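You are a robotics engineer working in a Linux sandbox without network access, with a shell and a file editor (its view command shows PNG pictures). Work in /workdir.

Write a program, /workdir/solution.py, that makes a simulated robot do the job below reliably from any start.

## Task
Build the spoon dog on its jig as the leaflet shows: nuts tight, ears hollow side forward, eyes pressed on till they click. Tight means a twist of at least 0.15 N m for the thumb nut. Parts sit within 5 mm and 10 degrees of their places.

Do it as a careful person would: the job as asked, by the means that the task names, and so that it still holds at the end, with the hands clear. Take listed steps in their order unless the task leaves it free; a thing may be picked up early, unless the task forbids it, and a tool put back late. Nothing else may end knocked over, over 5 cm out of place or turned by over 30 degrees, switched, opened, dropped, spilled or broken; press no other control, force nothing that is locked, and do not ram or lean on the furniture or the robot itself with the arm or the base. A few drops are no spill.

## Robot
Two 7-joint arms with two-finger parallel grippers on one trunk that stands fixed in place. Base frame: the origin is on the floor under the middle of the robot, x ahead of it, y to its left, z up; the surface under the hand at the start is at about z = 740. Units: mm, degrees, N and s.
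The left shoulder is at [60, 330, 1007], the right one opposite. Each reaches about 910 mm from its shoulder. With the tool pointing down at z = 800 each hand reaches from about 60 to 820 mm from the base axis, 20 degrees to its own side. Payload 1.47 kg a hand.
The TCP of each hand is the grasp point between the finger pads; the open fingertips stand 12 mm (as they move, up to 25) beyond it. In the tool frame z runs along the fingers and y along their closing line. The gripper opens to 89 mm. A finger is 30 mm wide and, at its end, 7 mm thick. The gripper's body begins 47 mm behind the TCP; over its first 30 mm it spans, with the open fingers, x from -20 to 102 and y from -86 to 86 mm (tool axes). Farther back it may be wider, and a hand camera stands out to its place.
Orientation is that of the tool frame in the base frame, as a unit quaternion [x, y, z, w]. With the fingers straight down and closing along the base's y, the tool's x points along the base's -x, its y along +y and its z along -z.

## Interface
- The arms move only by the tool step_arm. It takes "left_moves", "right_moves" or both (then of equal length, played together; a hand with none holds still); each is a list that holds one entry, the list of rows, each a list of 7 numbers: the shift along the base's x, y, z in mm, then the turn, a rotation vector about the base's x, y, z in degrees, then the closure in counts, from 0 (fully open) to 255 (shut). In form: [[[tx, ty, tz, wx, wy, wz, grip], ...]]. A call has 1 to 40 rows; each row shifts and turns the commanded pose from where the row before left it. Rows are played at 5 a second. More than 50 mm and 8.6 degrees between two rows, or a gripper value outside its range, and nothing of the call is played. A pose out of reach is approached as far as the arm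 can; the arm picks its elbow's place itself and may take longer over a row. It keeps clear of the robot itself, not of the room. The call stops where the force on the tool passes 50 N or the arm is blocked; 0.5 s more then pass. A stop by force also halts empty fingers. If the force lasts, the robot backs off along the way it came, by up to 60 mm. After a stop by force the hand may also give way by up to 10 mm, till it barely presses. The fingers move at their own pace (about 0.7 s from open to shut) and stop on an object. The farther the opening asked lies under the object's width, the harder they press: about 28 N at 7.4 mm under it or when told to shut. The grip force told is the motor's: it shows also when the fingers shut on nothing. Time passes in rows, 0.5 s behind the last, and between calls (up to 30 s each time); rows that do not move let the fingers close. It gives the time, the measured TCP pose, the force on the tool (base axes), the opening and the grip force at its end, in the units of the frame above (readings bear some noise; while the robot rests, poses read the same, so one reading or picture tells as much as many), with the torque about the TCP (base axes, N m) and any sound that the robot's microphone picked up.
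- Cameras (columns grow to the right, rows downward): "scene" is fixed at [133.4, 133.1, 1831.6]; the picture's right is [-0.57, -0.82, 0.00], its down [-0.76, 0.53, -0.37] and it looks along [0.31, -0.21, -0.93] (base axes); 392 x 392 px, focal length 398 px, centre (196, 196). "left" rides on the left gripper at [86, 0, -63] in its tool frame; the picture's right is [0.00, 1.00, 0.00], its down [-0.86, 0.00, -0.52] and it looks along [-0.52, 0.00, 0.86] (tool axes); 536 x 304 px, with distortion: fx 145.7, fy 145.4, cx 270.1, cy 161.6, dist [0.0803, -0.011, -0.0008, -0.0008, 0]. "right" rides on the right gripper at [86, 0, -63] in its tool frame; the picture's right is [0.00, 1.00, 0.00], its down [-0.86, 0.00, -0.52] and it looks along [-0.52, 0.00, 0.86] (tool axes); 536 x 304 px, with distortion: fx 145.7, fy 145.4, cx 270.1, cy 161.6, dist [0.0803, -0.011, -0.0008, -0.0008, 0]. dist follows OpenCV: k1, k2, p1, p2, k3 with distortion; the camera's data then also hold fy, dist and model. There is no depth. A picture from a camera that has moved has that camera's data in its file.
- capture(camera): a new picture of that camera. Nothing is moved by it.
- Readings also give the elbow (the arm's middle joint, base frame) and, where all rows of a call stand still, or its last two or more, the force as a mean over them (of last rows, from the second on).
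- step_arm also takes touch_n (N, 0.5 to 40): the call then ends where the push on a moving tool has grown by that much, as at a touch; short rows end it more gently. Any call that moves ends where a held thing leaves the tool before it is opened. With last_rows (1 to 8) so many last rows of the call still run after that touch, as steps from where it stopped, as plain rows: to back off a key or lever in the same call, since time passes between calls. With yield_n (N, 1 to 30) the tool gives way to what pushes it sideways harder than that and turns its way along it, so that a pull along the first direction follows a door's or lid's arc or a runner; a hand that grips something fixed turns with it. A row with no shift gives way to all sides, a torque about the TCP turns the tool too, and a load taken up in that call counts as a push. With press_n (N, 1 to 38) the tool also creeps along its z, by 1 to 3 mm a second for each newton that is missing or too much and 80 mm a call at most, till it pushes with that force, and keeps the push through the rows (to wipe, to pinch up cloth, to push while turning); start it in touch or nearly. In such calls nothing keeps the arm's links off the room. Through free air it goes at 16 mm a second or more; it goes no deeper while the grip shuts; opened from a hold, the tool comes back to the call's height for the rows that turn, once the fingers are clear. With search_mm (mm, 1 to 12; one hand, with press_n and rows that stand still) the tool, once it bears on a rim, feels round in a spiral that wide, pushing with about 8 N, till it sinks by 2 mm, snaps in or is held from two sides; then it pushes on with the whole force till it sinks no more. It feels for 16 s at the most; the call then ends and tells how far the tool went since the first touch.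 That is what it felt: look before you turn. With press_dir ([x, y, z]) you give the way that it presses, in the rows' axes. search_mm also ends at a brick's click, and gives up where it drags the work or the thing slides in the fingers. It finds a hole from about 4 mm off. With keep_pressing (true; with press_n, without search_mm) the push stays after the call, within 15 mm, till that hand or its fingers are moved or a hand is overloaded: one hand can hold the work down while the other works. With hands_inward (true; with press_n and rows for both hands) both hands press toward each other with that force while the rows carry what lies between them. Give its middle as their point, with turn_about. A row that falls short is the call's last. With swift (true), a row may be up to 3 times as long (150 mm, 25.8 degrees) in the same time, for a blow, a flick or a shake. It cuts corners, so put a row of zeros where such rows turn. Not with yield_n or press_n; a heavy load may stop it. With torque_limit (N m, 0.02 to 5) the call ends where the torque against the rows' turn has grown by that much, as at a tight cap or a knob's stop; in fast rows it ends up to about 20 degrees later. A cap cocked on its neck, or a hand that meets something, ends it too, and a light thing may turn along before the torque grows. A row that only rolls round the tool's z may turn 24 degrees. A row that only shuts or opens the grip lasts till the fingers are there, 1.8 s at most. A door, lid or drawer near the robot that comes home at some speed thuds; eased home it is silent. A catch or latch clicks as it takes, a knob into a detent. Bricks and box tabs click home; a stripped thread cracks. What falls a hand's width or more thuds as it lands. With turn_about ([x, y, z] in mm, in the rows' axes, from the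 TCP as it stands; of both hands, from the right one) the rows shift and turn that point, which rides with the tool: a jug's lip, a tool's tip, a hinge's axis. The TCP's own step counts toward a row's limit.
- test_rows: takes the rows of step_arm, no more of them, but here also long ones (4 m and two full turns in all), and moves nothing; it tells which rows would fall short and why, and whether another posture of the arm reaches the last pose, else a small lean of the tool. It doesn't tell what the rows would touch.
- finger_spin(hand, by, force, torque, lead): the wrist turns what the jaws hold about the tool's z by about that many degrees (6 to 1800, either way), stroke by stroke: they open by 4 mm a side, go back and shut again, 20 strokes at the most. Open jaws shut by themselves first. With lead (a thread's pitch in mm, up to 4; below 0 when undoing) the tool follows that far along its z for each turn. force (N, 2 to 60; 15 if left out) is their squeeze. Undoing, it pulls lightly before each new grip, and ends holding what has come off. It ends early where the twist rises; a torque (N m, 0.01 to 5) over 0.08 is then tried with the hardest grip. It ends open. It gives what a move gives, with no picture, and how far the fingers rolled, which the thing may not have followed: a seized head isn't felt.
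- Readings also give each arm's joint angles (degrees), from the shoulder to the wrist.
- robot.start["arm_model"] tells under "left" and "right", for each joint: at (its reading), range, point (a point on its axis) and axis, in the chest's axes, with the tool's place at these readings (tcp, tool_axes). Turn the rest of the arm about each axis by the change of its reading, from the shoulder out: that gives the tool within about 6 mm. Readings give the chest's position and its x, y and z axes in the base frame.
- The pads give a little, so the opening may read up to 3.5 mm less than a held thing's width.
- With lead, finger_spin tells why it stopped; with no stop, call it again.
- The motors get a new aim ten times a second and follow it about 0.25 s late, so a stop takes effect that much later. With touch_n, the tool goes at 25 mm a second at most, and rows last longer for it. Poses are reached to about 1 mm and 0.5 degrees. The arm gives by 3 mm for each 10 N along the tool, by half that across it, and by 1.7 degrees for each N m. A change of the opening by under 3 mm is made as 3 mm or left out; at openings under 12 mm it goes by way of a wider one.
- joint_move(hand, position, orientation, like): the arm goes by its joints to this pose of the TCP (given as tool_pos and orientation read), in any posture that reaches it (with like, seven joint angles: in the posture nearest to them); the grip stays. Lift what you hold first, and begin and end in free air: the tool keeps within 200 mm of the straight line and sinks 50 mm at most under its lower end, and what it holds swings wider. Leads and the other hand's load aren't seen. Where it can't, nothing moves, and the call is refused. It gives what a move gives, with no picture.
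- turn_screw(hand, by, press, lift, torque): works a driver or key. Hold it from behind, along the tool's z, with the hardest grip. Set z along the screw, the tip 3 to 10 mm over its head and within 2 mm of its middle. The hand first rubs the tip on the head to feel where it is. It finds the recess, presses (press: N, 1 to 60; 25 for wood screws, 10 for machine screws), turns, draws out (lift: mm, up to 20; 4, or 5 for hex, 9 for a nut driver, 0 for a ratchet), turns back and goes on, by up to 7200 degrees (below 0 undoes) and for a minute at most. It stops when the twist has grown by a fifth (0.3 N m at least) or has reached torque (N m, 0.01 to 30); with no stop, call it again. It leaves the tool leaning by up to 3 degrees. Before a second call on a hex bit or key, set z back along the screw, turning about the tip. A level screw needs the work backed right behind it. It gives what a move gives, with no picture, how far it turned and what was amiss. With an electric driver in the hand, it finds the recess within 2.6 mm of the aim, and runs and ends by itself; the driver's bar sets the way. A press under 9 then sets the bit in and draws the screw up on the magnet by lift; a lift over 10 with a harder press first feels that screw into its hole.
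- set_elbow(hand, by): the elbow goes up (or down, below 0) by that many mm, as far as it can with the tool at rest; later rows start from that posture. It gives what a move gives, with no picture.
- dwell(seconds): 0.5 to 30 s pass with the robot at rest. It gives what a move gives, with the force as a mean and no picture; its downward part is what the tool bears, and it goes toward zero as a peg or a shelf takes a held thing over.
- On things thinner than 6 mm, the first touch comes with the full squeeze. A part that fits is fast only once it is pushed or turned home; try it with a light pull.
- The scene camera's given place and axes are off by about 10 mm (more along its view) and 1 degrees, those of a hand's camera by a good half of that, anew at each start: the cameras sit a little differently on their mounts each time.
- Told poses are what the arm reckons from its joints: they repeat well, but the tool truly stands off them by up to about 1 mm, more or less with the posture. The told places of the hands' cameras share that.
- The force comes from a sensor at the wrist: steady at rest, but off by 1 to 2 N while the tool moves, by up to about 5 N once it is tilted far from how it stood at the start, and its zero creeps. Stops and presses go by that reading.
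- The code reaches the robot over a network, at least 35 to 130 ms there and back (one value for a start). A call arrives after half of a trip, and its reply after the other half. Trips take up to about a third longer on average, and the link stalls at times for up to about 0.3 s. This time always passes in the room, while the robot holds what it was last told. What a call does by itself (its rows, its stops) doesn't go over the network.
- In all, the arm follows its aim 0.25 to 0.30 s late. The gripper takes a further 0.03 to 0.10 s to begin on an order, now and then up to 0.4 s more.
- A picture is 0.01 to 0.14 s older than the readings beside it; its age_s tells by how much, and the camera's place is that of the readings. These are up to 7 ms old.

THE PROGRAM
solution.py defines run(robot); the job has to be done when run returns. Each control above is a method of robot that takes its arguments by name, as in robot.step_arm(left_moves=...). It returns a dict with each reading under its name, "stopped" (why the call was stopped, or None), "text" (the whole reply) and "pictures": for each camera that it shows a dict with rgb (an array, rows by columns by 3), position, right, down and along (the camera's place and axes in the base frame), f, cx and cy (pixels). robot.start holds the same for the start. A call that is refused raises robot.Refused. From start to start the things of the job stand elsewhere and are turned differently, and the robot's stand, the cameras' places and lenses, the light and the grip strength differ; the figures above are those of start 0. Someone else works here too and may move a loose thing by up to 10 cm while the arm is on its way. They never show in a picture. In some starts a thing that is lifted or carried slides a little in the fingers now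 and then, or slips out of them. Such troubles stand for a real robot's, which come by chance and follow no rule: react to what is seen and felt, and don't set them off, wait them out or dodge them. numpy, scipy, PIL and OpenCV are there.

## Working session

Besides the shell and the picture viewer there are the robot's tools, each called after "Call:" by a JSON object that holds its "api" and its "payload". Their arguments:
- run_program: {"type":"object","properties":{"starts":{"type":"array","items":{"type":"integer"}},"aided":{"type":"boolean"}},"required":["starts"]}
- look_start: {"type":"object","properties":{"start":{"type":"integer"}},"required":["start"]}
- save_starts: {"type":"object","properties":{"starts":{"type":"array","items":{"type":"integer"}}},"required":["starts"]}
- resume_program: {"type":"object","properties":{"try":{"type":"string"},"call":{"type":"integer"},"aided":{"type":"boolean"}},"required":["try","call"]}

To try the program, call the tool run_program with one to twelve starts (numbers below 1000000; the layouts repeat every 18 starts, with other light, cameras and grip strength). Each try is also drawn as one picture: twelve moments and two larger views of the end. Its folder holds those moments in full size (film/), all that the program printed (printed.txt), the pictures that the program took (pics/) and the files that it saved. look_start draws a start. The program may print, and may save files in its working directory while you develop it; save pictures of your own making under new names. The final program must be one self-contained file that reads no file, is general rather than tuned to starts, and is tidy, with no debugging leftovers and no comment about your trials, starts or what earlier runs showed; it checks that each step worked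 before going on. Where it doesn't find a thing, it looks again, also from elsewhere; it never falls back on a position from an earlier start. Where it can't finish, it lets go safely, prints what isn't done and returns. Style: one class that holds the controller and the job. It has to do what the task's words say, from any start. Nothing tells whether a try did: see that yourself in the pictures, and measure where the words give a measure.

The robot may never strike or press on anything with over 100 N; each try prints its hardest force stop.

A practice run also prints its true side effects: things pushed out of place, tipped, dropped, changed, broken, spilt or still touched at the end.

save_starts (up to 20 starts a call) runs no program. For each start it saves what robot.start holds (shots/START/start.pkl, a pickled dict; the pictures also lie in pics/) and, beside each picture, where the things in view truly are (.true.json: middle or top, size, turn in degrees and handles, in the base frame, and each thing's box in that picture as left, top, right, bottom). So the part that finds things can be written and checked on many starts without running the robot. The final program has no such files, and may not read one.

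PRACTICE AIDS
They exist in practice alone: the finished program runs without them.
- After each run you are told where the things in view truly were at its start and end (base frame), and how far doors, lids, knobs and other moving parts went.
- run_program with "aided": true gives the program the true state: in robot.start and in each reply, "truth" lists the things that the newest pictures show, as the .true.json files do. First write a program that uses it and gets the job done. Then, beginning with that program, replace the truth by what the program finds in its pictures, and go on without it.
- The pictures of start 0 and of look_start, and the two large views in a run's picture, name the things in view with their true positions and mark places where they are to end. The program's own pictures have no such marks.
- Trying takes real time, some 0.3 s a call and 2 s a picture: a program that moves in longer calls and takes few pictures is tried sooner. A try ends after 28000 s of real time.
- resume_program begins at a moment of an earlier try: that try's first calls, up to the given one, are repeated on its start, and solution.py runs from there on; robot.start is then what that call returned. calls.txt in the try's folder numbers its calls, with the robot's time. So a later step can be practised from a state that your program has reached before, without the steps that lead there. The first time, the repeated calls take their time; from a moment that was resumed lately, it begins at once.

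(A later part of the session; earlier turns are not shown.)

```bash
cd /workdir; cat src/h_robot.py
```

```text
# ---------------------------------------------------------------- the controller and the job

class Trouble(Exception):
    """A step didn't go as planned."""


class Blocked(Trouble):
    """A hand can't get where it is to go."""


class Lost(Trouble):
    """A thing isn't where it was thought to be."""

    def __init__(self, thing, message):
        super().__init__(message)
        self.thing = thing


def facing(place, yaw=0.0, lean=0.0):
    """A tool pose with the fingers down, leaning that far away from the camera's side."""
    return shift(place) @ turn(Z, yaw) @ turn(Y, 180 - lean)


SLANTS = ((-0.7, 0.5, 1), (-0.2, -0.8, 1), (0.3, 0.3, 1))  # three sides from which to look at a thing


def other(hand):
    return HANDS[hand == "left"]


def viewpoints(target, distance):
    """Tool poses whose cameras show a point from about that far, and how far each view is from the ideal."""
    attitudes = [(lean, 0) for lean in (0, -20, 20, -40, 40, -60, -80)] + list(itertools.product((25, 60), (90, -90)))
    tools = np.array([facing(target, yaw, lean) @ turn(Z, roll)
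                      for yaw in range(0, 360, 20) for lean, roll in attitudes])
    tilts, farther = np.array(list(itertools.product((0, 14, 28), (1.0, 1.25, 1.6, 2.2)))).T
    backs = np.array([shift(-apply(MOUNT, turn(X, tilt)[:3, 2] * length))
                      for tilt, length in zip(tilts, distance * farther)])
    return (tools[:, None] @ backs).reshape(-1, 4, 4), np.tile((tilts / 30) ** 2 + 4 * (farther - 1), len(tools))


def from_side(wish, yaw=None):
    """A rating of views by how nearly they are from the wished direction, with the tool turned to that yaw."""
    def dislike(tools, sides):
        askew = 0 if yaw is None else angle(tools[:, :3, 0] * [1, 1, 0], facing((0, 0, 0), yaw)[:3, 0])
        return (angle(sides, wish) / 15) ** 2 + (askew / 40) ** 2
    return dislike


class SpoonDog:
    def __init__(self, robot):
        self.robot = robot
        self.readings = dict(robot.start)
        self.arms = {hand: make_arm(robot.start["arm_model"][hand], robot.start["chest position"]) for hand in HANDS}
        self.mounts = {hand: MOUNT.copy() for hand in HANDS}
        self.grip = {hand: 0.0 for hand in HANDS}
        self.held = {hand: None for hand in HANDS}
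        self.trail = {hand: [] for hand in HANDS}
        self.hampered = {hand: False for hand in HANDS}
        self.things = []
        self.steps = leaflet_steps()
        self.jig = None
        self.sounds = []
        self.doubted = []
        self.shunned = []
        self.searches = 0
        self.unexplored = TALLEST_PART

    # ------------------------------------------------------------ readings and single calls

    def tool(self, hand):
        rotation = Rotation.from_quat(self.readings[hand + "_orientation"]).as_matrix()
        return pose(rotation, self.readings[hand + "_tool_pos"])

    def joints(self, hand):
        """The arm's posture. Of the two sets of shoulder angles that give it, the one with less twist."""
        joints = np.array(self.readings[hand + "_joint angles"], float)
        if abs(joints[0]) + abs(joints[2]) > 180:
            joints[:3] = joints[0] % 360 - 180, -joints[1], joints[2] % 360 - 180
        return joints

    def gap(self, hand):
        return float(self.readings[hand + "_finger_gap"])

    def force(self, hand):
        """The force on the tool, as a mean where the last call ended at rest."""
        return np.array(self.readings.get(hand + "_mean force", self.readings[hand + "_ft_force"]), float)

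    def call(self, control, **arguments):
        try:
            reply = getattr(self.robot, control)(**arguments)
        except self.robot.Refused as refusal:
            raise Trouble(f"{control} was refused: {refusal}") from refusal
        if "left_tool_pos" in reply or "right_tool_pos" in reply:
            self.readings = {**{key: value for key, value in self.readings.items() if "mean" not in key}, **reply}
            for hand, thing in self.held.items():
                if thing:
                    thing.pose = self.tool(hand) @ thing.in_hand
        if reply.get("heard"):
            self.sounds.append(str(reply["heard"]))
            self.note("heard", reply["heard"])
        return reply

    def play(self, hand, rows, **options):
        """Plays rows with one hand and tells why they were stopped, if they were."""
        for first in range(0, len(rows), 40):
            stopped = self.call("step_arm", **{hand + "_moves": [rows[first:first + 40]]}, **options)["stopped"]
            dropped = "left the tool" in (stopped or "")
            for holder, thing in self.held.items():
                if thing and (dropped or self.gap(holder) < thing.gap - max(0.8, 0.3 * thing.gap)):
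                    self.check_hold(holder)
            if stopped:
                return stopped
        return None

    def check_hold(self, hand):
        """Tells, once the fingers have come to rest, what has become of a thing that has moved between them."""
        thing = self.held[hand]
        self.call("step_arm", **{hand + "_moves": [self.still(hand, 2)]})
        thing.gap = self.gap(hand)
        if thing.gap < 0.8:
            self.held[hand] = None
            raise Lost(thing, f"the {thing.name} slipped out of the fingers")
        thing.misses += MOST_MISSES
        raise Trouble(f"the {thing.name} has slid in the fingers")

    def still(self, hand, count=1):
        return [[0.0] * 6 + [self.grip[hand]]] * count

    def line(self, hand, *tools, stride=25.0, rest=1, **options):
        """Moves the tool straight through the poses."""
        for way in (tools, tools[-1:]):
            rows = rows_along([self.tool(hand), *way], self.grip[hand], stride)
            stopped = self.play(hand, rows + self.still(hand, rest), **options)
            miss = inv(tools[-1]) @ self.tool(hand)
            if stopped or norm(miss[:3, 3]) > 25 or turned(miss) > 8:
                break
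            if norm(miss[:3, 3]) < 2 + stride / 6 and turned(miss) < 3:
                return
        self.hampered[hand] = True
        raise Blocked(f"the {hand} hand didn't get where it was sent: {stopped or 'it fell short'}")

    def set_gap(self, hand, gap):
        if self.grip[hand] != counts(gap):
            self.grip[hand] = counts(gap)
            self.play(hand, self.still(hand))

    def picture(self, hand):
        """A picture from a hand's camera, of as many shots as its grain calls for."""
        shots = [self.call("capture", camera=hand)["pictures"][hand]]
        while len(shots) < min(4, (grain_of(shots[0]["rgb"]) / shots[0]["rgb"].mean() / 0.0165) ** 2):
            shots.append(self.call("capture", camera=hand)["pictures"][hand])
        picture = make_picture(shots, hand, round(self.gap(hand), 1), self.mounts)
        if self.held[hand]:
            picture.load = apply(self.held[hand].in_hand, self.held[hand].mesh.faces)
        return picture

    def feel(self, hand, target, force, stride=2.0, **options):
        """Moves the tool slowly to a pose and tells whether it met something on the way."""
        rows = rows_along([self.tool(hand), target], self.grip[hand], stride) + self.still(hand)
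        return bool(self.play(hand, rows, touch_n=force, **options))

    # ------------------------------------------------------------ keeping clear

    def above_floor(self, tools, points):
        """For each tool pose, how far points that ride with the tool stay from the floor and the wall."""
        heights = tools[:, 2, :3] @ points.T + tools[:, 2, 3:]
        least = heights.min(1) - TABLE - self.unexplored
        if self.jig:
            wall = self.jig.pose[0, 3] + TABLE_TOP[0][1]
            least = np.minimum(least, wall - (tools[:, 0, :3] @ points.T + tools[:, 0, 3:]).max(1))
        rows, columns = np.nonzero((heights < TABLE + 40) & (least > 0)[:, None])
        low = (tools[rows, :3, :3] @ points[columns, :, None])[..., 0] + tools[rows, :3, 3]
        np.minimum.at(least, rows, low[:, 2] - floor_under(low, self.things))
        return least

    def obstacles(self, hand, skip=None, with_other=True):
        """Points on all that a hand has to keep clear of."""
        points = [apply(thing.pose, thing.points) for thing in self.things + self.doubted
                  if thing not in (skip, self.held[hand])]
        if with_other:
            points.append(apply(self.tool(other(hand)), hand_points(round(self.gap(other(hand))))))
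        return np.concatenate(points + [TRUNK])

    def room(self, tools, gap, points):
        """For each tool pose, how far the hand stays from the floor, which it may graze, and from the points."""
        clear = self.above_floor(tools, hand_points(round(gap))) + 1.0
        free = clear > 0
        clear[free] = np.minimum(clear[free], hand_clearance(tools[free], gap, points))
        return clear

    def load_room(self, hand, tools, points):
        """For each tool pose, how far what the hand holds stays from the floor and from the points."""
        if not self.held[hand]:
            return np.full(len(tools), np.inf)
        load = apply(self.held[hand].in_hand, thinned(self.held[hand].points, 4.0))
        nearest = cKDTree(points).query(apply(tools, load), distance_upper_bound=30)[0].min(1)
        return np.minimum(nearest, self.above_floor(tools, load))

    def tool_room(self, hand, tools):
        """For each tool pose, how far the hand as it is, and what it holds, stay from all else."""
        points = self.obstacles(hand)
        near = cKDTree(tools[:, :3, 3]).query(points, distance_upper_bound=300)[0]
        points = np.concatenate([points[near < 60], thinned(points[(near >= 60) & (near < 300)], 6.0), TRUNK[:1]])
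        return np.minimum(self.room(tools, self.gap(hand), points), self.load_room(hand, tools, points))

    def arm_room(self, hand, joints, points):
        """For each posture, how far the arm's links stay from the table and the points."""
        middles, radii = link_balls(self.arms[hand], joints)
        distance = np.minimum(cKDTree(points).query(middles, distance_upper_bound=130)[0], middles[..., 2] - TABLE)
        return (distance - radii).min(1)

    def between_arms(self, hand, joints, their_joints):
        """For postures of both arms, how far the links of one stay from the links of the other."""
        middles, radii = link_balls(self.arms[hand], joints)
        theirs = link_balls(self.arms[other(hand)], their_joints)[0]
        return (norm(middles[:, :, None] - theirs[:, None]) - radii - radii[:, None]).min((1, 2))

    def link_room(self, hand, joints):
        """For each posture, how far the arm's links stay from all else, and its hand from the other arm's links."""
        tools, theirs = forward(self.arms[hand], joints)[0], self.joints(other(hand))[None]
        middles, radii = link_balls(self.arms[other(hand)], theirs)
        to_hand = hand_distance(apply(inv(tools), middles[0]).reshape(-1, 3), self.gap(hand)).reshape(len(tools), -1)
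        return np.min([self.arm_room(hand, joints, thinned(self.obstacles(hand)[:-len(TRUNK)], 10.0)),
                       self.between_arms(hand, joints, theirs), (to_hand - radii).min(1)], 0)

    def posture_cost(self, hand, tools, points):
        """How awkward each tool pose is for the arm; infinite out of reach or with a link at the points."""
        if not len(tools):
            return np.zeros(0), np.zeros((0, 7))
        joints, awkward = inverse(self.arms[hand], tools)
        return np.where(self.arm_room(hand, joints, points) > 0, awkward, np.inf), joints

    # ------------------------------------------------------------ longer moves

    def lifted(self, hand, joints, height):
        """A posture with the tool about that much higher, drawn in toward the shoulder."""
        if not height:
            return joints
        arm = self.arms[hand]
        tool = forward(arm, joints[None])[0]
        inward = (arm.point[0] - tool[0, :3, 3]) * [1, 1, 0]
        tool[0, :3, 3] += height * (Z + unit(inward) * np.clip((norm(inward) - 450) / 300, 0, 0.7))
        result = inverse(arm, tool, joints, 10)[0][0]
        result[6] = joints[6]
        return result

    def detours(self, hand, start, goal):
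        """Ways between two postures, each as the postures to pass: first straight or over the things, where an empty
        hand clears all that may stand on the table, then back the way it came, then round the things. A load may
        also keep low till it is near."""
        arm, chance = self.arms[hand], np.random.default_rng(len(self.shunned))
        ends = forward(arm, np.array([start, goal]))[0]
        span = (ends[1] - ends[0])[:3, 3] * [1, 1, 0]
        rises = [(0, 0), (0, 50), (50, 0), (50, 50), (50, 120), (120, 50), (120, 120), (200, 200), (280, 280)]
        if norm(span) > 130 and not self.held[hand]:
            lowest = [apply(T, hand_points(round(self.gap(hand))))[:, 2].min() for T in ends]
            rises.insert(0, np.maximum(0, TABLE + TALLEST_PART + 20 - np.array(lowest)))
        for back, (first, last) in itertools.product((0, 70), rises):
            out, before = inverse(arm, ends @ shift(0, 0, -back), np.array([start, goal]), 8)[0]
            yield [start, out, self.lifted(hand, out, first), self.lifted(hand, before, last), before, goal]
        for short, bearing, rise in itertools.product((100, 150, 200), (0, -35, 35, -70, 70), (8, 35)):
            if self.held[hand] and norm(span) > short + 20:
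                move = span - short * apply(turn(Z, bearing), unit(span)) + rise * Z
                moves = np.outer([0.25, 0.5, 0.75, 1, 1], move) + np.outer([0.6, 0.4, 0.2, 0, 0], rise * Z)
                moves[-1, 2] = max(rise, (ends[1] - ends[0])[2, 3])
                passed, awkward = inverse(arm, np.array([shift(move) for move in moves]) @ ends[0], start, 14)
                if np.isfinite(awkward).all() and np.abs(np.diff([start, *passed], axis=0)).max() < 60:
                    yield [start, *passed, goal]
        back = []
        for stops in self.trail[hand][::-1]:
            back += stops[::-1]
            for rise in (0, 150):
                yield [start, *back, self.lifted(hand, back[-1], rise), self.lifted(hand, goal, rise), goal]
        for _ in range(60):
            backs = np.array([shift(0, 0, -length) for length in chance.uniform(0, 90, 2)])
            steps = chance.normal((-40, 0.25 * arm.point[0, 1], 50), 80, (2, 3)) * chance.uniform(0.3, 1.3, (2, 1))
            near = inverse(arm, ends @ backs, np.array([start, goal]), 8)[0]
            far, awkward = inverse(arm, np.array([shift(step) for step in steps]) @ ends @ backs, near, 12)
            if np.isfinite(awkward).all() and np.abs(far - near).max() < 120:
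                yield [start, near[0], far[0], far[1], near[1], goal]

    def path_through(self, hand, stops):
        """The postures and tool poses on the way through some postures, and how far the tool has come at each."""
        steps = [int((np.abs(b - a) * [3, 3, 2, 2, 1.3, 1.3, 0.8]).max() / 3) + 1 for a, b in zip(stops, stops[1:])]
< truncated lines 288-368 >
..., self.readings[hand + "_joint angles"])

    def unwind(self, hand):
        """Brings a wound arm, high over the things, back into the posture that the plans give it."""
        arm = self.arms[hand]
        self.note("unwind", hand, self.tool(hand)[:3, 3], np.array(self.readings[hand + "_joint angles"]))
        for by_joints in (False, True, True):
            if self.tool(hand)[2, 3] < FREE_AIR:
                with contextlib.suppress(Trouble):
                    self.rise(hand, by_joints)
                self.note("  raised", by_joints, self.tool(hand)[:3, 3], np.array(self.readings[hand + "_joint angles"]))
        here, awkward = inverse(arm, self.tool(hand)[None])
        for joints in [here[0]] * int(awkward[0] < 3 and self.link_room(hand, here)[0] > 20) + [REST_POSTURE]:
            if self.tool(hand)[2, 3] >= FREE_AIR and self.wound(hand):
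                with contextlib.suppress(Trouble):
                    self.move_joints(hand, forward(arm, joints[None])[0][0], joints)
                self.note("  unwound", self.tool(hand)[:3, 3], np.array(self.readings[hand + "_joint angles"]))
        self.trail[hand] = []

    def travel(self, hand, target, rest=1, slack=np.inf):
        """Takes the tool to a pose, and the elbow up to where it was planned. An arm with a load is unwound only
        once it has been hampered."""
        goal, awkward = inverse(self.arms[hand], target[None])
        if not np.isfinite(awkward[0]):
            raise Blocked(f"out of the {hand} hand's reach")
        if self.wound(hand) and (self.hampered[hand] or not self.held[hand]):
            self.unwind(hand)
        self.hampered[hand] = False
        try:
            self.follow(hand, goal[0], target, rest, slack)
        except Blocked:
            if not self.wound(hand):
                raise
            self.unwind(hand)
            self.follow(hand, goal[0], target, rest, slack)
        planned, elbow = forward(self.arms[hand], np.array([goal[0], self.joints(hand)]))[1][:, 3]
        if norm(planned - elbow) > 60 and planned[2] - elbow[2] > 10:
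            self.call("set_elbow", hand=hand, by=planned[2] - elbow[2])
            self.note("elbow", hand, planned - elbow, planned - forward(self.arms[hand], self.joints(hand)[None])[1][0, 3], (inv(target) @ self.tool(hand))[:3, 3])
            self.line(hand, target, rest=rest)

    def rest_pose(self, hand):
        joints = np.append(REST_POSTURE[:6], self.joints(hand)[6].clip(-120, 120))
        return forward(self.arms[hand], joints[None])[0][0]

    def parked(self, hand):
        off = inv(self.rest_pose(hand)) @ self.tool(hand)
        return norm(off[:3, 3]) < 80 and angle(off[:3, 2], Z) < 25

    def shape_hand(self, hand, gap):
        """Sets an empty hand's opening, after taking it away from anything that its fingers would meet."""
        tool = self.tool(hand)[None]
        points = around(self.obstacles(hand), tool[0, :3, 3])
        clear = [self.room(tool, each, points)[0] for each in np.linspace(self.gap(hand), gap, 8)]
        if min(clear) < min(5, clear[0] - 1):
            self.park(hand)
        self.set_gap(hand, gap)

    def park(self, hand):
        """Takes a hand out of the other's way."""
        if not self.parked(hand):
            self.travel(hand, self.rest_pose(hand), 0)
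        self.trail[hand] = []

    # ------------------------------------------------------------ looking about

    def look_at(self, hand, target, distance, dislike, margin=20.0):
        """A picture of a point from about that far. `dislike` rates tool poses and the sides from which they look."""
        tools, cost = viewpoints(target, distance)
        cost = cost + dislike(tools, unit((tools @ MOUNT)[:, :3, 3] - target))
        points, joints, tries = thinned(self.obstacles(hand, with_other=False), 8.0), np.zeros((len(tools), 7)), 0
        total = np.full(len(tools), np.inf)
        groups = np.array_split(np.argsort(cost), 24)
        for group, later in zip(groups, [cost[group[0]] for group in groups[1:]] + [np.inf]):
            group = group[self.tool_room(hand, tools[group]) >= margin]
            if len(group):
                awkward, joints[group] = self.posture_cost(hand, tools[group], points)
                way = (np.abs(joints[group] - self.joints(hand)) * [1, 1, 1, 1, 1, 1, 0.6]).max(1)
                tight = np.maximum(0, 45 - self.link_room(hand, joints[group]))
                total[group] = np.where(tight < 42, cost[group] + awkward + way / 60 + (tight / 20) ** 2, np.inf)
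            while total.min() < later + 2 and tries < 6:
                best, tries = total.argmin(), tries + 1
                try:
                    self.travel(hand, tools[best], 2, 8.0 if tries < 5 else np.inf)
                    return self.picture(hand)
                except Blocked:
                    total[np.abs(joints - joints[best]).max(1) < 30] = np.inf
        raise Blocked(f"the {hand} hand can't look at {np.round(target)}")

    def find_the_jig(self):
        """Finds the jig and the leaflet from high above, and the cameras' rough places on the hands."""
        pictures = []
        for spots in ([(370, 40, -10), (440, 170, 10), (380, 320, 35)], [(520, 150, 60), (300, 100, 0)]):
            for hand, side in zip(HANDS, (1, -1)):
                self.park(other(hand))
                for x, y, yaw in spots:
                    self.travel(hand, facing((x, side * y + 50, 1070), side * yaw))
                    pictures.append(self.picture(hand))
                self.mounts[hand] = mount_by_fingers([picture for picture in pictures if picture.hand == hand])
            found = find_jig(pictures)
            if found is not None:
                self.jig = make_thing(JIG, found)
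                self.things += [self.jig, make_thing(LEAFLET, find_leaflet(pictures, self.jig))]
                return pictures
        raise Trouble("the jig isn't to be seen")

    def calibrate_cameras(self, pictures):
        """Looks at the jig from several sides with each hand, fits the cameras' poses and then the leaflet's anew."""
        for hand, side in zip(HANDS[::-1], (-1, 1)):
            self.park(other(hand))
            for wish, yaw, gap in (((-0.5, 0.6, 1), 50, OPEN), ((-0.7, -0.5, 1), 110, 50), ((0.1, -0.1, 1), 190, 20),
                                   ((0, 0.5, 1), 270, OPEN)):
                self.shape_hand(hand, gap)
                dislike = from_side(np.multiply(wish, [1, side, 1]), side * yaw)
                pictures.append(self.look_at(hand, middle_of(self.jig) - 40 * Z, 235, dislike, 25.0))
        poses = []
        for hand in HANDS:
            own = [picture for picture in pictures if picture.hand == hand]
            jig = make_thing(JIG, self.jig.pose)
            fit(own[-4:], jig, np.array([6, 6, 4, 0.3, 0.3, 1.5]))
            score = calibrate(own, jig, np.array([4, 4, 1.5, 0.1, 0.1, 1]))
            self.note("calibration", hand, score, untwist(inv(MOUNT) @ self.mounts[hand]) * [1, 1, 1, 57.3, 57.3, 57.3], jig.pose[:3, 3], heading(jig.pose))
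            if score < 0.2:
                raise Trouble(f"the {hand} camera's pictures don't fit the jig")
            poses.append(jig.pose)
        self.jig.pose = poses[0] @ twist(untwist(inv(poses[0]) @ poses[1]) / 2)
        self.find(LEAFLET).pose = find_leaflet(pictures, self.jig)

    def survey(self, spots, distance, wish):
        """Pictures of the table from above each of the spots."""
        pictures = []
        for hand in sorted(HANDS, key=self.parked):
            shoulders = np.array([self.arms[each].point[0] for each in (hand, other(hand))])
            for spot in spots:
                if norm(shoulders - spot).argmin() == 0:
                    with contextlib.suppress(Blocked):
                        self.park(other(hand))
                        pictures.append(self.look_at(hand, spot, distance, from_side(wish)))
        return pictures

    def table_spots(self):
        offsets = [(-150, 380), (30, 380), (200, 360), (0, 190), (-160, 190), (-160, 0), (-160, -190), (0, -190),
                   (190, -270), (190, -400), (20, -380), (-150, -380)]
        return [self.jig.pose[:3, 3] + (x, y - 13, -12) for x, y in offsets]

    def find(self, kind):
        return next((thing for thing in self.things if thing.kind is kind), None)

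    def missing(self):
        """The kinds of the parts that the job needs and whose places aren't known."""
        kinds = [step.kind for step in self.steps]
        for thing in self.things:
            if thing.kind in kinds:
                kinds.remove(thing.kind)
        return kinds

    def only_small_missing(self):
        return all(kind in (NUT, EYE, SPACER) for kind in self.missing())

    def gone(self, pictures, thing):
        """Whether a loose thing is missing from pictures that should show it."""
        close = [picture for picture in nearest_pictures(pictures, thing, 4)
                 if norm(camera(picture)[:3, 3] - middle_of(thing)) < 400]
        seen, others = make_thing(thing.kind, thing.pose), [each for each in self.things if each is not thing]
        score = fit(close, seen, np.array([1.5, 1.5, 0.5, 0.2, 0.2, 1.0]), others)
        self.note("absent?", thing.name, score, thing.score, len(close), seen.marks)
        return len(close) > 1 and seen.marks > 12 and score < min(0.33, 0.55 * thing.score)

    def follow_board(self, pictures, kind):
        """Finds a board anew. If it has been moved, what lay on it is forgotten."""
        old = self.find(kind)
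        new = find_board(pictures, kind, self.jig, [thing for thing in self.things if thing.slab and thing is not old])
        if new and old:
            score = fit(nearest_pictures(pictures, old, 5), make_thing(kind, old.pose), np.full(6, 0.3), search=False)
            self.note("board", kind.name, apart(kind, old.pose, new.pose), new.score, score)
            if apart(kind, old.pose, new.pose) < 3 or new.score < 1.15 * score:
                return
            self.things = [thing for thing in self.things if self.holder(thing) or not on_slab(middle_of(thing), old)]
        self.things += filter(None, [new])

    def take_stock(self, pictures, least):
        """Finds in the pictures the boards and parts whose places aren't known. Returns the doubtful finds."""
        for kind in (SPOON_BOARD, FITTINGS_BOARD):
            self.follow_board(pictures, kind)
        self.things = [thing for thing in self.things
                       if not thing.grips or thing.placed or self.holder(thing) or not self.gone(pictures, thing)]
        for board, kind, place, leans in RACKS:
            if kind in self.missing() and self.find(board):
                fits = [make_thing(kind, self.find(board).pose @ place @ turn(Y, lean)) for lean in leans]
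                if all(norm(middle_of(fits[0]) - middle_of(each)) > 15 for each in self.things if each.kind is kind):
                    close, doubt = nearest_pictures(pictures, fits[0], 4), np.array([1.3, 1.3, 0.5, 1.5, 1.5, 1.5])
                    for thing in fits:
                        thing.score, thing.racked = fit(close, thing, doubt, self.things), True
                    self.things += [thing for thing in [max(fits, key=lambda thing: thing.score)] if thing.score > 0.33]
        corner, doubtful = self.jig.pose[:3, 3] * [1, 1, 0] + TABLE * Z, []
        table = corner[:2] + np.transpose(TABLE_TOP) + [(-8, -8), (0, 8)]
        plate = np.sort(apply(self.jig.pose, np.column_stack([*PLATE, (0, 0)]))[:, :2], axis=0)
        for black, (low, high), height in ((False, table, TALLEST_PART + 4), (True, table, 35), (True, plate, 35)):
            kinds = [kind for kind in self.missing() if (kind.colour == BLACK) == black]
            if kinds:
                found, others = find_parts(pictures, self.jig, self.things, kinds, np.append(low, TABLE - 2),
                                           np.append(high, TABLE + height), least)
                self.things += found
                doubtful += others
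                self.note("found", [(thing.name, round(thing.score, 2), middle_of(thing).round()) for thing in found])
        return [thing for thing in doubtful if thing.kind in self.missing()]

    def views_of(self, thing, distance=130):
        return [picture for wish in SLANTS for picture in self.survey([middle_of(thing)], distance, wish)]

    def look_closely(self, thing):
        """Takes a thing's pose anew from close by, whichever way up it lies, and forgets it if it isn't there."""
        pictures, thing.examined = self.views_of(thing), True
        if pictures:
            seen = reconsidered(pictures, self.jig, thing, [each for each in self.things if each is not thing])
            self.note("closely", thing.name, thing.score, seen.score, middle_of(seen), "up", seen.pose[2, :3], "moved", apart(thing.kind, thing.pose, seen.pose))
            thing.pose, thing.score = seen.pose, seen.score
            self.things = [each for each in self.things if each is thing or each.placed or not each.grips
                           or each.score > 1.5 * thing.score or not overlaps(each, [thing])]
            if thing.score < 0.25 and thing in self.things:
                self.things.remove(thing)

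    def search(self, kinds, pictures=(), near=None):
        """Looks for what is missing till these kinds are found: near a place if one is given, then all over the
        table, then closer."""
        pictures, doubtful = list(pictures), []
        above = Z + 0.3 * (self.searches > 0) * turn(Z, 110 * self.searches)[:3, 0] - 0.15 * X
        self.searches += 1
        for stage in range(near is None, 4):
            if stage == 0:
                corners = ((-70, -70), (60, -60), (60, 60), (-70, 70))
                pictures += self.survey([near * [1, 1, 0] + (x, y, TABLE) for x, y in corners], 230, above)
            elif stage == 1:
                self.unexplored = 0.0
                for hand in HANDS:
                    if self.gap(hand) < 1 and self.only_small_missing() and not any(self.held.values()):
                        self.shake_out(hand)
                self.unexplored = TALLEST_PART
                pictures += self.survey(self.table_spots(), 260, above)
            else:
                spots = [middle_of(thing) for thing in doubtful[:3]]
                if stage == 2 and EYE in kinds and EYE in self.missing():
                    spots += [apply(self.jig.pose, x * X) for x in (-70, 25, 115)]
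                for wish in SLANTS:
                    pictures += self.survey(spots, 130, wish)
            doubtful = self.take_stock(pictures, 0.4 if stage < 3 else 0.27)
            if not any(kind in self.missing() for kind in kinds):
                break
            self.unexplored = 45.0 if self.only_small_missing() else TALLEST_PART
        self.unexplored = 0.0

    def note(self, *words):
        pass
```

```bash
cd /workdir; sed -n 284,372p src/h_robot.py
```

```text
    def path_through(self, hand, stops):
        """The postures and tool poses on the way through some postures, and how far the tool has come at each."""
        steps = [int((np.abs(b - a) * [3, 3, 2, 2, 1.3, 1.3, 0.8]).max() / 3) + 1 for a, b in zip(stops, stops[1:])]
        joints = np.vstack([np.linspace(a, b, count + 1) for a, b, count in zip(stops, stops[1:], steps)])
        tools = forward(self.arms[hand], joints)[0]
        along = np.concatenate([[0], np.cumsum(norm(np.diff(tools[:, :3, 3], axis=0)))])
        return Record(stops=stops, joints=joints, tools=tools, along=along)

    def can_follow(self, hand, tools):
        """Whether the arm, in the postures that it would pick itself, can take the tool through the poses."""
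        ways = (rows_along([self.tool(hand), *tools], self.grip[hand], 20 * 1.3 ** n, 8 * 1.3 ** n) for n in range(16))
        try:
            answer = self.call("test_rows", **{hand + "_moves": [next(rows for rows in ways if len(rows) <= 40)]})
        except Trouble:
            return False
        if "fall short" in answer["text"]:  # note
            self.note("would fall short", answer["text"][:230])  # note
        if "no clear posture" in answer["text"]:
            raise Blocked(f"out of the {hand} hand's reach")
        return "fall short" not in answer["text"]

    def route(self, hand, goal, slack, by_rows=True):
        """A clear path to a posture, which may be tighter than wished by `slack` mm. A load is carried low and away
        from the table's rim."""
        paths = (self.path_through(hand, stops) for stops in self.detours(hand, self.joints(hand), goal))
        if self.held[hand]:
            load = apply(self.held[hand].in_hand, self.held[hand].middle[None])

            def risk(path):
                return fall_risk(apply(path.tools[1:], load)[:, 0], self.jig) @ np.diff(path.along)

            paths = itertools.chain(sorted(itertools.islice(paths, 48), key=risk), paths)
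        best, most = None, -slack
        for number, path in enumerate(paths):
            clear = np.minimum(self.tool_room(hand, path.tools), self.link_room(hand, path.joints) + 12)
            wanted = np.minimum(clear[0] + 0.15 * path.along, clear[-1] + 0.15 * (path.along[-1] - path.along))
            spare = (clear - wanted.clip(None, 20)).min()
            if spare > most and (spare > -1.5 or clear.min() > min(4, clear[0] - 1, clear[-1] - 1)):
                if not by_rows or self.can_follow(hand, path.tools):
                    best, most, path.clear = path, spare, clear
            if best and most > -1.5 - 0.2 * max(0, number - 24):
                break
        self.note("route", hand, number, most if best else "none")
        if not best:
            raise Blocked(f"no clear way for the {hand} hand")
        return best

    def follow(self, hand, goal, target, rest=1, slack=np.inf):
        """Takes the tool to the pose of a posture by a clear way, feeling along where that is tight."""
        path = self.route(hand, goal, slack)
        tools, self.trail[hand] = path.tools, self.trail[hand][-2:] + [path.stops]
        off_start, off_end = self.tool(hand)[:3, 3] - tools[0, :3, 3], target[:3, 3] - tools[-1, :3, 3]
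        tools[:, :3, 3] += np.linspace(off_start, off_end, len(tools))
        tools[-1], tight = target, maximum_filter(path.clear < 8, 7)
        for stretch in np.split(np.arange(len(tools)), np.flatnonzero(np.diff(tight)) + 1):
            if tight[stretch[0]]:
                self.note("tight", hand, path.clear[stretch].min(), path.along[stretch[[0, -1]]], path.along[-1])
                self.line(hand, *tools[stretch], stride=6.0, rest=rest, touch_n=12)
            else:
                self.line(hand, *tools[stretch], stride=24.0 if self.held[hand] else 42.0, rest=rest)

    def wound(self, hand):
        """Whether the arm, which picks its own posture, has wound itself far from the one that the plans give it."""
        joints = np.array(self.readings[hand + "_joint angles"])
        planned = inverse(self.arms[hand], self.tool(hand)[None])[0][0]
        return np.abs(planned - joints)[:6].max() > 75 or abs(joints[0]) + abs(joints[2]) > 180

    def move_joints(self, hand, target, like):
        self.call("joint_move", hand=hand, position=target[:3, 3].tolist(), like=list(map(float, like)),
                  orientation=Rotation.from_matrix(target[:3, :3]).as_quat().tolist())

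    def rise(self, hand, by_joints):
        """Raises a hand into the free air over the things, as far as the arm's posture lets it."""
        arm = self.arms[hand]
        self.call("set_elbow", hand=hand, by=200)
        above = self.lifted(hand, self.joints(hand), FREE_AIR + 40 - self.tool(hand)[2, 3])
        outward = np.array([shift(0, share * arm.point[0, 1], 0) for share in (0, 0.25, 0.5, 0.75)])
        goals = inverse(arm, outward @ forward(arm, above[None])[0][0], above, 10)[0]
        goal = goals[self.link_room(hand, goals).clip(None, 25).argmax()]
        if not by_joints:
            return self.follow(hand, goal, forward(arm, goal[None])[0][0])
        for stop in forward(arm, np.array(self.route(hand, goal, np.inf, False).stops))[0]:
            if norm((stop - self.tool(hand))[:3, 3]) > 10:
                self.move_joints(hand, stop, self.readings[hand + "_joint angles"])

    def unwind(self, hand):
        """Brings a wound arm, high over the things, back into the posture that the plans give it."""
        arm = self.arms[hand]
```

```bash
cd /workdir; cat src/i_plan.py
```

```text
    # ------------------------------------------------------------ choosing grasps

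    def holder(self, thing):
        return next((hand for hand in HANDS if self.held[hand] is thing), None)

    def strain(self, hand, tools):
        """A quick guess at how ill each tool pose suits a hand."""
        way, place = tools[..., :3, 2], tools[..., :3, 3]
        stretch, lean = norm(place - 270 * way - self.arms[hand].point[1]), angle(way, -Z)
        tips = place[..., 2] + 23 * way[..., 2] - 15 * np.abs(tools[..., 2, 0])
        body = place[..., 2] - 70 * way[..., 2] - 45 * np.sqrt(1.001 - way[..., 2] ** 2)
        fine = (stretch < 745) & (lean < 125) & (np.minimum(tips, body) > TABLE)
        return np.where(fine, (lean / 40) ** 2 + (np.maximum(0, stretch - 660) / 50) ** 2, np.inf)

    def way_from_under(self, thing):
        """The straight move that frees a long thing from under the dog with the least rubbing; else no move."""
        own, roof = apply(thing.pose, thinned(thing.points, 4.0)), np.zeros(GROUND.shape[:2])
        for points in (apply(each.pose, each.points) for each in self.things if each.placed and each is not thing):
            np.maximum.at(roof, ground_cells(points), points[:, 2])
        roof = maximum_filter(roof, 5)
        if thing.radius < 30 or thing.racked or not (roof[ground_cells(own)] > own[:, 2] + 3).any():
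            return np.zeros(3)
        ways = np.array([unit(spin[:3, 0] + rise * Z) for spin in SPINS for rise in (0.1, 0.4, 1.0)])
        moves = ways[:, None] * np.arange(5, 150, 5)[:, None]
        moved, points = own + moves[:, :, None], self.obstacles(HANDS[0], thing, with_other=False)
        tall = cKDTree(points[points[:, 2] > floor_under(points, self.things) + 2])
        rubbing = np.cumsum(((6 - tall.query(moved, distance_upper_bound=6)[0]).clip(0) ** 2).sum(2), 1)
        cost = np.where((roof[ground_cells(moved)] > moved[..., 2] + 3).any(2), np.inf, rubbing + 2 * norm(moves))
        self.note("from under", thing.name, moves.reshape(-1, 3)[cost.argmin()], cost.min())
        return moves.reshape(-1, 3)[cost.argmin()]

    def grasp_cost(self, hand, tools, grasps, points, margin, arrives, spins, out):
        """How tight and awkward it is to come and go with the tool at each pose, and to make the move `out` from
        there; infinite if it can't be done."""
        clear = np.zeros(len(tools))
        sites = np.unique(np.column_stack([grasps.width, grasps.centre]), axis=0, return_inverse=True)[1].ravel()
        for site in range(sites.max() + 1):
            free = np.flatnonzero(sites == site)
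            width, centre = grasps.width[free[0]], apply(tools[free], 20 * Z[None]).mean((0, 1))
            near = around(points, centre)
            free = free[hand_clearance(tools[free], opening(width), near[norm(near - centre) < 24], margin) >= margin]
            clear[free] = np.inf
            moves = [(opening(width), 0, shift(0, 0, -back)) for back in (0, 25, 50, 75)]
            moves += [(width, rise, np.eye(4)) for rise in (0, 15, 35)[:3 if arrives else 1]]
            moves += [(width + 13, -2, turn(Z, degrees)) for degrees in range(0, 180, 30) if spins and arrives]
            for gap, rise, move in moves:
                clear[free] = np.minimum(clear[free], self.room(shift(rise * Z) @ tools[free] @ move, gap, near))
                free = free[clear[free] >= margin]
        cost = np.where(clear >= margin, (np.maximum(0, 5 - clear) / 2.5) ** 2, np.inf)
        for share in (0.25, 0.5, 0.75, 1) if out.any() and not arrives else ():
            free = np.isfinite(cost)
            cost[free] += 30 * (self.room(shift(share * out) @ tools[free], 10, thinned(points, 4.0)) < 1)
        for move, worst in ((0, np.inf), (30, np.inf), (75, 5.0)):
            free = np.isfinite(cost)
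            moved = shift(0, 0, 45) @ tools[free] if arrives and move == 30 else tools[free] @ shift(0, 0, -move)
            cost[free] += np.minimum(self.posture_cost(hand, moved, thinned(points, 12.0))[0] / 3, worst)
        return cost

    def cheapest(self, hand, thing, start=True, goals=None, screwed=False, count=1, limit=30.0, rough=False):
        """The cheapest grasps with which a hand can take a thing where it is, let go of it at one of the goals,
        or both."""
        held = self.held[hand] is thing
        more = (rough_grasps if rough else low_grasps)(thing, self.things) if start and not held else ()
        grasps = together([grasps_of(thing.kind), *more])
        failed_here = np.zeros(len(grasps.cost))
        for way in self.shunned:
            if way.hand == hand and way.thing.kind is thing.kind and way.then != "nudge":
                alike = norm(grasps.centre - way.centre) + np.abs(grasps.width - way.width) < 1
                alike &= angle(grasps.tool[:, :3, 2], way.tool[:3, 2]) < 20
                grasps.cost += alike * (1.5 + 4 * failed_here)
                failed_here += alike * (start and apart(thing.kind, way.poses[0], thing.pose) < 8)
        if held:
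            grasps = Record(tool=inv(thing.in_hand)[None], cost=np.zeros(1), width=np.array([thing.width]),
                            centre=thing.centre[None], low=np.zeros(1, bool))
        if screwed:
            grasps = some(grasps, along_axis(grasps))
        stations = [thing.pose @ thing.likes] * (start and not held) + [goals] * (goals is not None)
        points = self.obstacles(hand, thing, with_other=False)
        out = self.way_from_under(thing) if start and not held else np.zeros(3)
        tools = [poses @ grasps.tool[:, None] for poses in stations]
        costs = [self.strain(hand, each) for each in tools]
        sure = [np.full(each.shape, np.inf) for each in costs]
        for side in list(range(len(stations)))[::-1] * (40 if len(grasps.cost) else 0):
            total = np.sort(grasps.cost + sum(each.min(1) for each in sure))
            bound = min(limit, total[min(count, len(total)) - 1] - 0.7)
            hope = costs[side] + (grasps.cost + sum(each.min(1) for each in costs if each is not costs[side]))[:, None]
            open_ = np.flatnonzero((hope < bound) & np.isinf(sure[side]) & (costs[side] < sure[side].min(1)[:, None]))
            if len(open_):
                at = np.unravel_index(open_[np.argsort(hope.ravel()[open_])[:300]], hope.shape)
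                costs[side][at] += self.grasp_cost(hand, tools[side][at], some(grasps, at[0]), points,
                                                   0.3 if held else 1.3, stations[side] is goals, screwed, out)
                sure[side][at] = costs[side][at]
        total = grasps.cost + sum(each.min(1) for each in sure)
        grasps.cost = total
        return [Record(**vars(some(grasps, at)), hand=hand, thing=thing, then="mount",
                       poses=[poses[each[at].argmin()] for poses, each in zip(stations, sure)])
                for at in np.argsort(total)[:count] if total[at] < limit]

    def free_ground(self, thing):
        """For each cell of the ground, how far it is from the other things and from the table's rim."""
        ground = ground_at(TABLE)
        free = on_table(ground, self.jig, 20) & ~on_slab(ground, self.jig, -25)
        free &= ground[..., 0] < self.jig.pose[0, 3] + 100
        for each in self.things:
            if each.slab:
                free &= ~on_slab(ground, each)
            elif each is not thing:
                free[ground_cells(apply(each.pose, each.points))] = False
        return cv2.distanceTransform(np.uint8(free), cv2.DIST_L2, 5) * CELL

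    def hands_for(self, thing):
        return [self.holder(thing)] if self.holder(thing) else HANDS

    def places_aside(self, thing, rests):
        """For the three best free spots on the table, the poses in which a thing may be left there."""
        room = self.free_ground(thing)
        spots = ground_at(TABLE)[::6, ::6][room[::6, ::6] > 12]
        poses = np.array([spin @ shift(-apply(rest, thing.middle) * [1, 1, 0]) @ rest
                          for rest in rests for spin in SPINS[::2]])
        shapes = apply(poses, thinned(thing.points, 6 + thing.radius / 4))
        free = np.array([room[ground_cells(shapes + spot)].min(1) for spot in spots]).reshape(-1, len(poses))
        stretch = np.max([norm((spots - arm.point[0])[:, :2]) for arm in self.arms.values()], 0)
        worth = np.percentile(free, 80, axis=1).clip(0, 60) + free.max(1).clip(0, 25)
        worth -= 0.3 * np.maximum(stretch - 580, 0) + 0.3 * np.maximum(330 - spots[:, 0], 0)
        worth -= 0.04 * norm((spots - middle_of(thing))[:, :2]) + 0.25 * np.maximum(130 - from_rim(spots, self.jig), 0)
        worth[free.max(1) < 8] = -np.inf
        for _ in range(3):
            if np.isfinite(worth).any():
                best = worth.argmax()
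                worth[norm(spots - spots[best]) < 60] = -np.inf
                yield shift(spots[best] + Z) @ poses[free[best] >= min(20, 0.7 * free[best].max())]

    def ways_aside(self, thing, rests):
        """Ways to set a thing down on the table in one of these resting poses."""
        for goals, hand in itertools.product(self.places_aside(thing, rests), self.hands_for(thing)):
            for way in self.cheapest(hand, thing, goals=goals):
                way.then = "set down"
                yield way

    def ways_by_table(self, thing, rests, goals, screwed, changes):
        """Ways to a goal that set the thing down and take it anew, with that many more changes of grasp."""
        for way in self.ways_aside(thing, rests):
            lying = make_thing(thing.kind, way.poses[-1])
            if thing.kind in STEADY and lying.pose[2, 2] > 0.9:
                lying.pose = levelled(lying.pose, thing.middle)
            set_down(lying, self.things)
            self.things[self.things.index(thing)] = lying
            way.cost += 3 + min((each.cost for each in self.ways(lying, goals, screwed, changes)), default=np.inf)
            self.things[self.things.index(lying)] = thing
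            yield way

    def meeting(self, giver, gives, takes, thing):
        """The cost and pose of the best place in the air for a thing on which both hands have these grasps."""
        grasps, joints = {giver: gives, other(giver): takes}, {}
        base = pose(Rotation.align_vectors(-Y, grasps["left"][:3, 2] - grasps["right"][:3, 2])[0].as_matrix())
        x, y = self.jig.pose[:2, 3]
        places = [shift(x - back, y / 3, z) for back, z in ((90, 855), (110, 900), (55, 900), (110, 970), (55, 970))]
        turns = np.array([turn(Z, yaw) @ turn(X, roll) @ turn(Y, pitch)
                          for yaw in (-25, 0, 25) for roll in (-25, 0, 25) for pitch in range(0, 360, 30)])
        poses = np.concatenate([place @ turns @ base @ shift(-thing.middle) for place in places])
        points = thinned(np.concatenate([apply(each.pose, each.points) for each in self.things
                                         if each is not thing and not self.holder(each)] + [TRUNK]), 10.0)
        cost = sum(0.2 * self.strain(hand, poses @ grasp) for hand, grasp in grasps.items())
        cost += 0.3 * fall_risk(apply(poses, thing.middle[None])[:, 0], self.jig) - 1
        poses, cost = poses[np.argsort(cost)[:260]], np.sort(cost)[:260]
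        load = apply(poses, thinned(thing.points, 12.0))
        clear = np.minimum(cKDTree(points).query(load, distance_upper_bound=30)[0], load[..., 2] - TABLE).min(1)
        for grasp in grasps.values():
            clear[clear >= 24] = self.room(poses[clear >= 24] @ grasp, 30, points)
        cost[clear < 24] = np.inf
        poses, cost = poses[np.argsort(cost)[:70]], np.sort(cost)[:70]
        for hand, grasp in grasps.items():
            awkward, joints[hand] = self.posture_cost(hand, poses @ grasp, points)
            cost += awkward + self.posture_cost(hand, poses @ grasp @ shift(0, 0, -70), points)[0] / 2
        cost[self.between_arms(giver, joints[giver], joints[other(giver)]) < 10] = np.inf
        return cost.min(), poses[cost.argmin()]

    def ways_by_air(self, thing, giver, goals, screwed):
        """Ways to a goal that pass the thing from one hand to the other."""
        taking = self.cheapest(other(giver), thing, False, goals, screwed, 150, 9.0)
        giving = self.cheapest(giver, thing, count=300, limit=12.0) if taking else []
        if not giving:
            return
        likes = thing.likes[::3]
        gives = np.array([way.tool for way in giving])
        takes = np.array([like @ way.tool for way in taking for like in likes])
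        cost = np.add.outer([way.cost for way in giving], np.repeat([way.cost for way in taking], len(likes)))
        cost += (np.maximum(0, 95 - angle(gives[:, None, :3, 2], takes[:, :3, 2])) / 18) ** 2
        order, count = np.argsort(cost, axis=None)[:16000], 0
        for first, second in (np.unravel_index(order[at:at + 800], cost.shape) for at in range(0, len(order), 800)):
            widths = np.array([(giving[a].width, taking[b // len(likes)].width) for a, b in zip(first, second)])
            between, clear = inv(gives[first]) @ takes[second], np.zeros(len(first))
            for mine, theirs in np.unique(widths, axis=0):
                free = np.flatnonzero((widths == (mine, theirs)).all(1))
                clear[free] = 6.0
                moments = ((between, opening(theirs), mine), (inv(between), opening(mine), theirs),
                           (between, theirs, mine), (between @ shift(0, 0, -20), opening(theirs), mine))
                for poses, gap, their_gap in moments:
                    room = hand_clearance(poses[free], gap, hand_points(round(their_gap)), 6.0)
                    clear[free] = np.minimum(clear[free], room)
                    free = free[clear[free] > 1.8]
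            total = np.where(clear > 1.8, cost[first, second] + (6 - clear) ** 2 / 6, np.inf)
            for at in np.argsort(total)[:min(3, np.isfinite(total).sum())]:
                way, onward = Record(**vars(giving[first[at]])), taking[second[at] // len(likes)]
                awkward, way.meeting = self.meeting(giver, way.tool, takes[second[at]], thing)
                way.taker = Record(hand=other(giver), tool=takes[second[at]], width=onward.width,
                                   centre=apply(likes[second[at] % len(likes)], onward.centre), low=False, then="mount")
                way.cost, way.then = total[at] + awkward + 3, "pass"
                count += np.isfinite(awkward)
                yield way
            if count >= 4:
                return

    def ways(self, thing, goals, screwed, changes):
        """Ways to bring a thing to one of the goals with that many changes of grasp."""
        hands, steady = self.hands_for(thing), thing.kind in STEADY
        if changes == 0:
            return [way for hand in hands for way in self.cheapest(hand, thing, True, goals, screwed)]
        if changes == 1:
            ways = [way for hand in hands for way in self.ways_by_air(thing, hand, goals, screwed)]
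            count = 4 * (steady or not any(np.isfinite(way.cost) for way in ways))
            by_table = self.ways_by_table(thing, usual_rests(thing), goals, screwed, 0)
            return ways + list(itertools.islice(by_table, count))
        ways = [way for aside in itertools.islice(self.places_aside(thing, thing.rests[:1]), int(steady))
                for hand in hands for way in self.ways_by_air(thing, hand, aside, False)]
        for rest in thing.rests[1:4]:
            if not any(np.isfinite(way.cost) for way in ways):
                ways += itertools.islice(self.ways_by_table(thing, [rest], goals, screwed, 1), 1)
        return ways

    def plan(self, things, step):
        """The cheapest way to bring one of the things to a step's seat. A hold in which mounting has failed
        is soon given up."""
        goals, ways = self.find(step.support).pose @ step.seat @ step.kind.likes, []
        for changes, good, fair in ((0, 3, 16 if self.holder(things[0]) else 9), (1, 14, np.inf), (2, np.inf, np.inf)):
            for thing in things:
                for way in self.ways(thing, goals, step.finish == "screw", changes):
                    way.cost += 8 * thing.misses * (changes == 0)
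                    ways.append(way)
                if min((way.cost for way in ways), default=np.inf) < good:
                    break
            best = min(ways, key=lambda way: way.cost, default=None)
            if best and best.cost < fair:
                return best
        return self.way_out(things[0])

    def free_run(self, own, way, points):
        """How far a thing's points can be pushed that way before they meet a step, the points or the table's rim."""
        moved = own + np.arange(0, 55, 3)[:, None, None] * way
        stuck = (cKDTree(points).query(moved, distance_upper_bound=3)[0] < 2.5) | (from_rim(moved, self.jig) < 60)
        stuck = (stuck | (moved[..., 2] < floor_under(moved, self.things, -1.0) - 1)).sum(1)
        return 3 * np.append(stuck > np.minimum.accumulate(stuck) + 3, True).argmax() - 3

    def strokes(self, thing, way):
        """For each hand the best stroke with which its shut fingers push a thing that way."""
        own = apply(thing.pose, thinned(thing.points, 2.5))
        points = self.obstacles(HANDS[0], thing, with_other=False)
        run, near = self.free_run(own, way, points), around(points, middle_of(thing) + 15 * way)
        if run < 9:
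            return
        tools, cost = pushing_poses(own, way, floor_under(own[None, own[:, 2].argmin()], self.things, 0.0)[0])
        starts, free, lengths = shift(-5 * way) @ tools, np.argsort(cost), np.zeros(len(tools))
        for back in (0, 12, 25, 45):
            free = free[self.room(starts[free] @ shift(0, 0, -back), 0, near) > 1.8][:400]
        for length in range(0, run + 1, 3):
            free = free[self.room(shift(length * way) @ tools[free], 0, near) > 1.8]
            lengths[free] = length
        free = np.flatnonzero(lengths >= 9)
        for hand in HANDS if len(free) else ():
            total = cost[free] - lengths[free] / 12 + self.strain(hand, tools[free])
            for poses in (tools[free], starts[free] @ shift(0, 0, -45)):
                total += self.posture_cost(hand, poses, thinned(points, 12.0))[0] / 2
            if np.isfinite(total).any():
                at = free[total.argmin()]
                yield Record(hand=hand, thing=thing, then="nudge", cost=total.min(), start=starts[at],
                             move=lengths[at] * way, push=(lengths[at] + 5) * way)

    def nudges(self, thing):
        """Ways to push a small thing along the floor, the cheaper the better it can be taken where it ends."""
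        tried = sum(way.then == "nudge" and way.thing.kind is thing.kind for way in self.shunned)
        ground = cKDTree(self.obstacles(HANDS[0], thing, with_other=False)[:, :2])
        for spin in SPINS[tried % 2::2] if thing.radius < 30 and tried < 8 else ():
            way = min(self.strokes(thing, spin[:3, 0]), key=lambda way: way.cost, default=None)
            if way:
                before, thing.pose = thing.pose, shift(way.move) @ thing.pose
                set_down(thing, self.things)
                grasps = [each.cost for hand in HANDS for each in self.cheapest(hand, thing, limit=10.0)]
                way.cost += 5 + 0.5 * tried + 0.6 * min(grasps, default=15.0)
                way.cost -= min(ground.query(middle_of(thing)[:2])[0], 50) / 20
                thing.pose = before
                yield way

    def way_out(self, thing):
        """A way to push a thing from where it lies ill, or to take it anyhow and put it down elsewhere."""
        ways = [way for hand in HANDS if not self.holder(thing)
                for way in self.cheapest(hand, thing, limit=30.0 + 120 * self.way_from_under(thing).any(), rough=True)]
        for way in ways:
            way.then = "put down"
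        if not self.holder(thing) and all(way.cost > 6 for way in ways):
            ways += self.nudges(thing)
        if not ways:
            raise Lost(thing, f"there is no way to bring the {thing.name} to its place")
        return min(ways, key=lambda way: way.cost)
```

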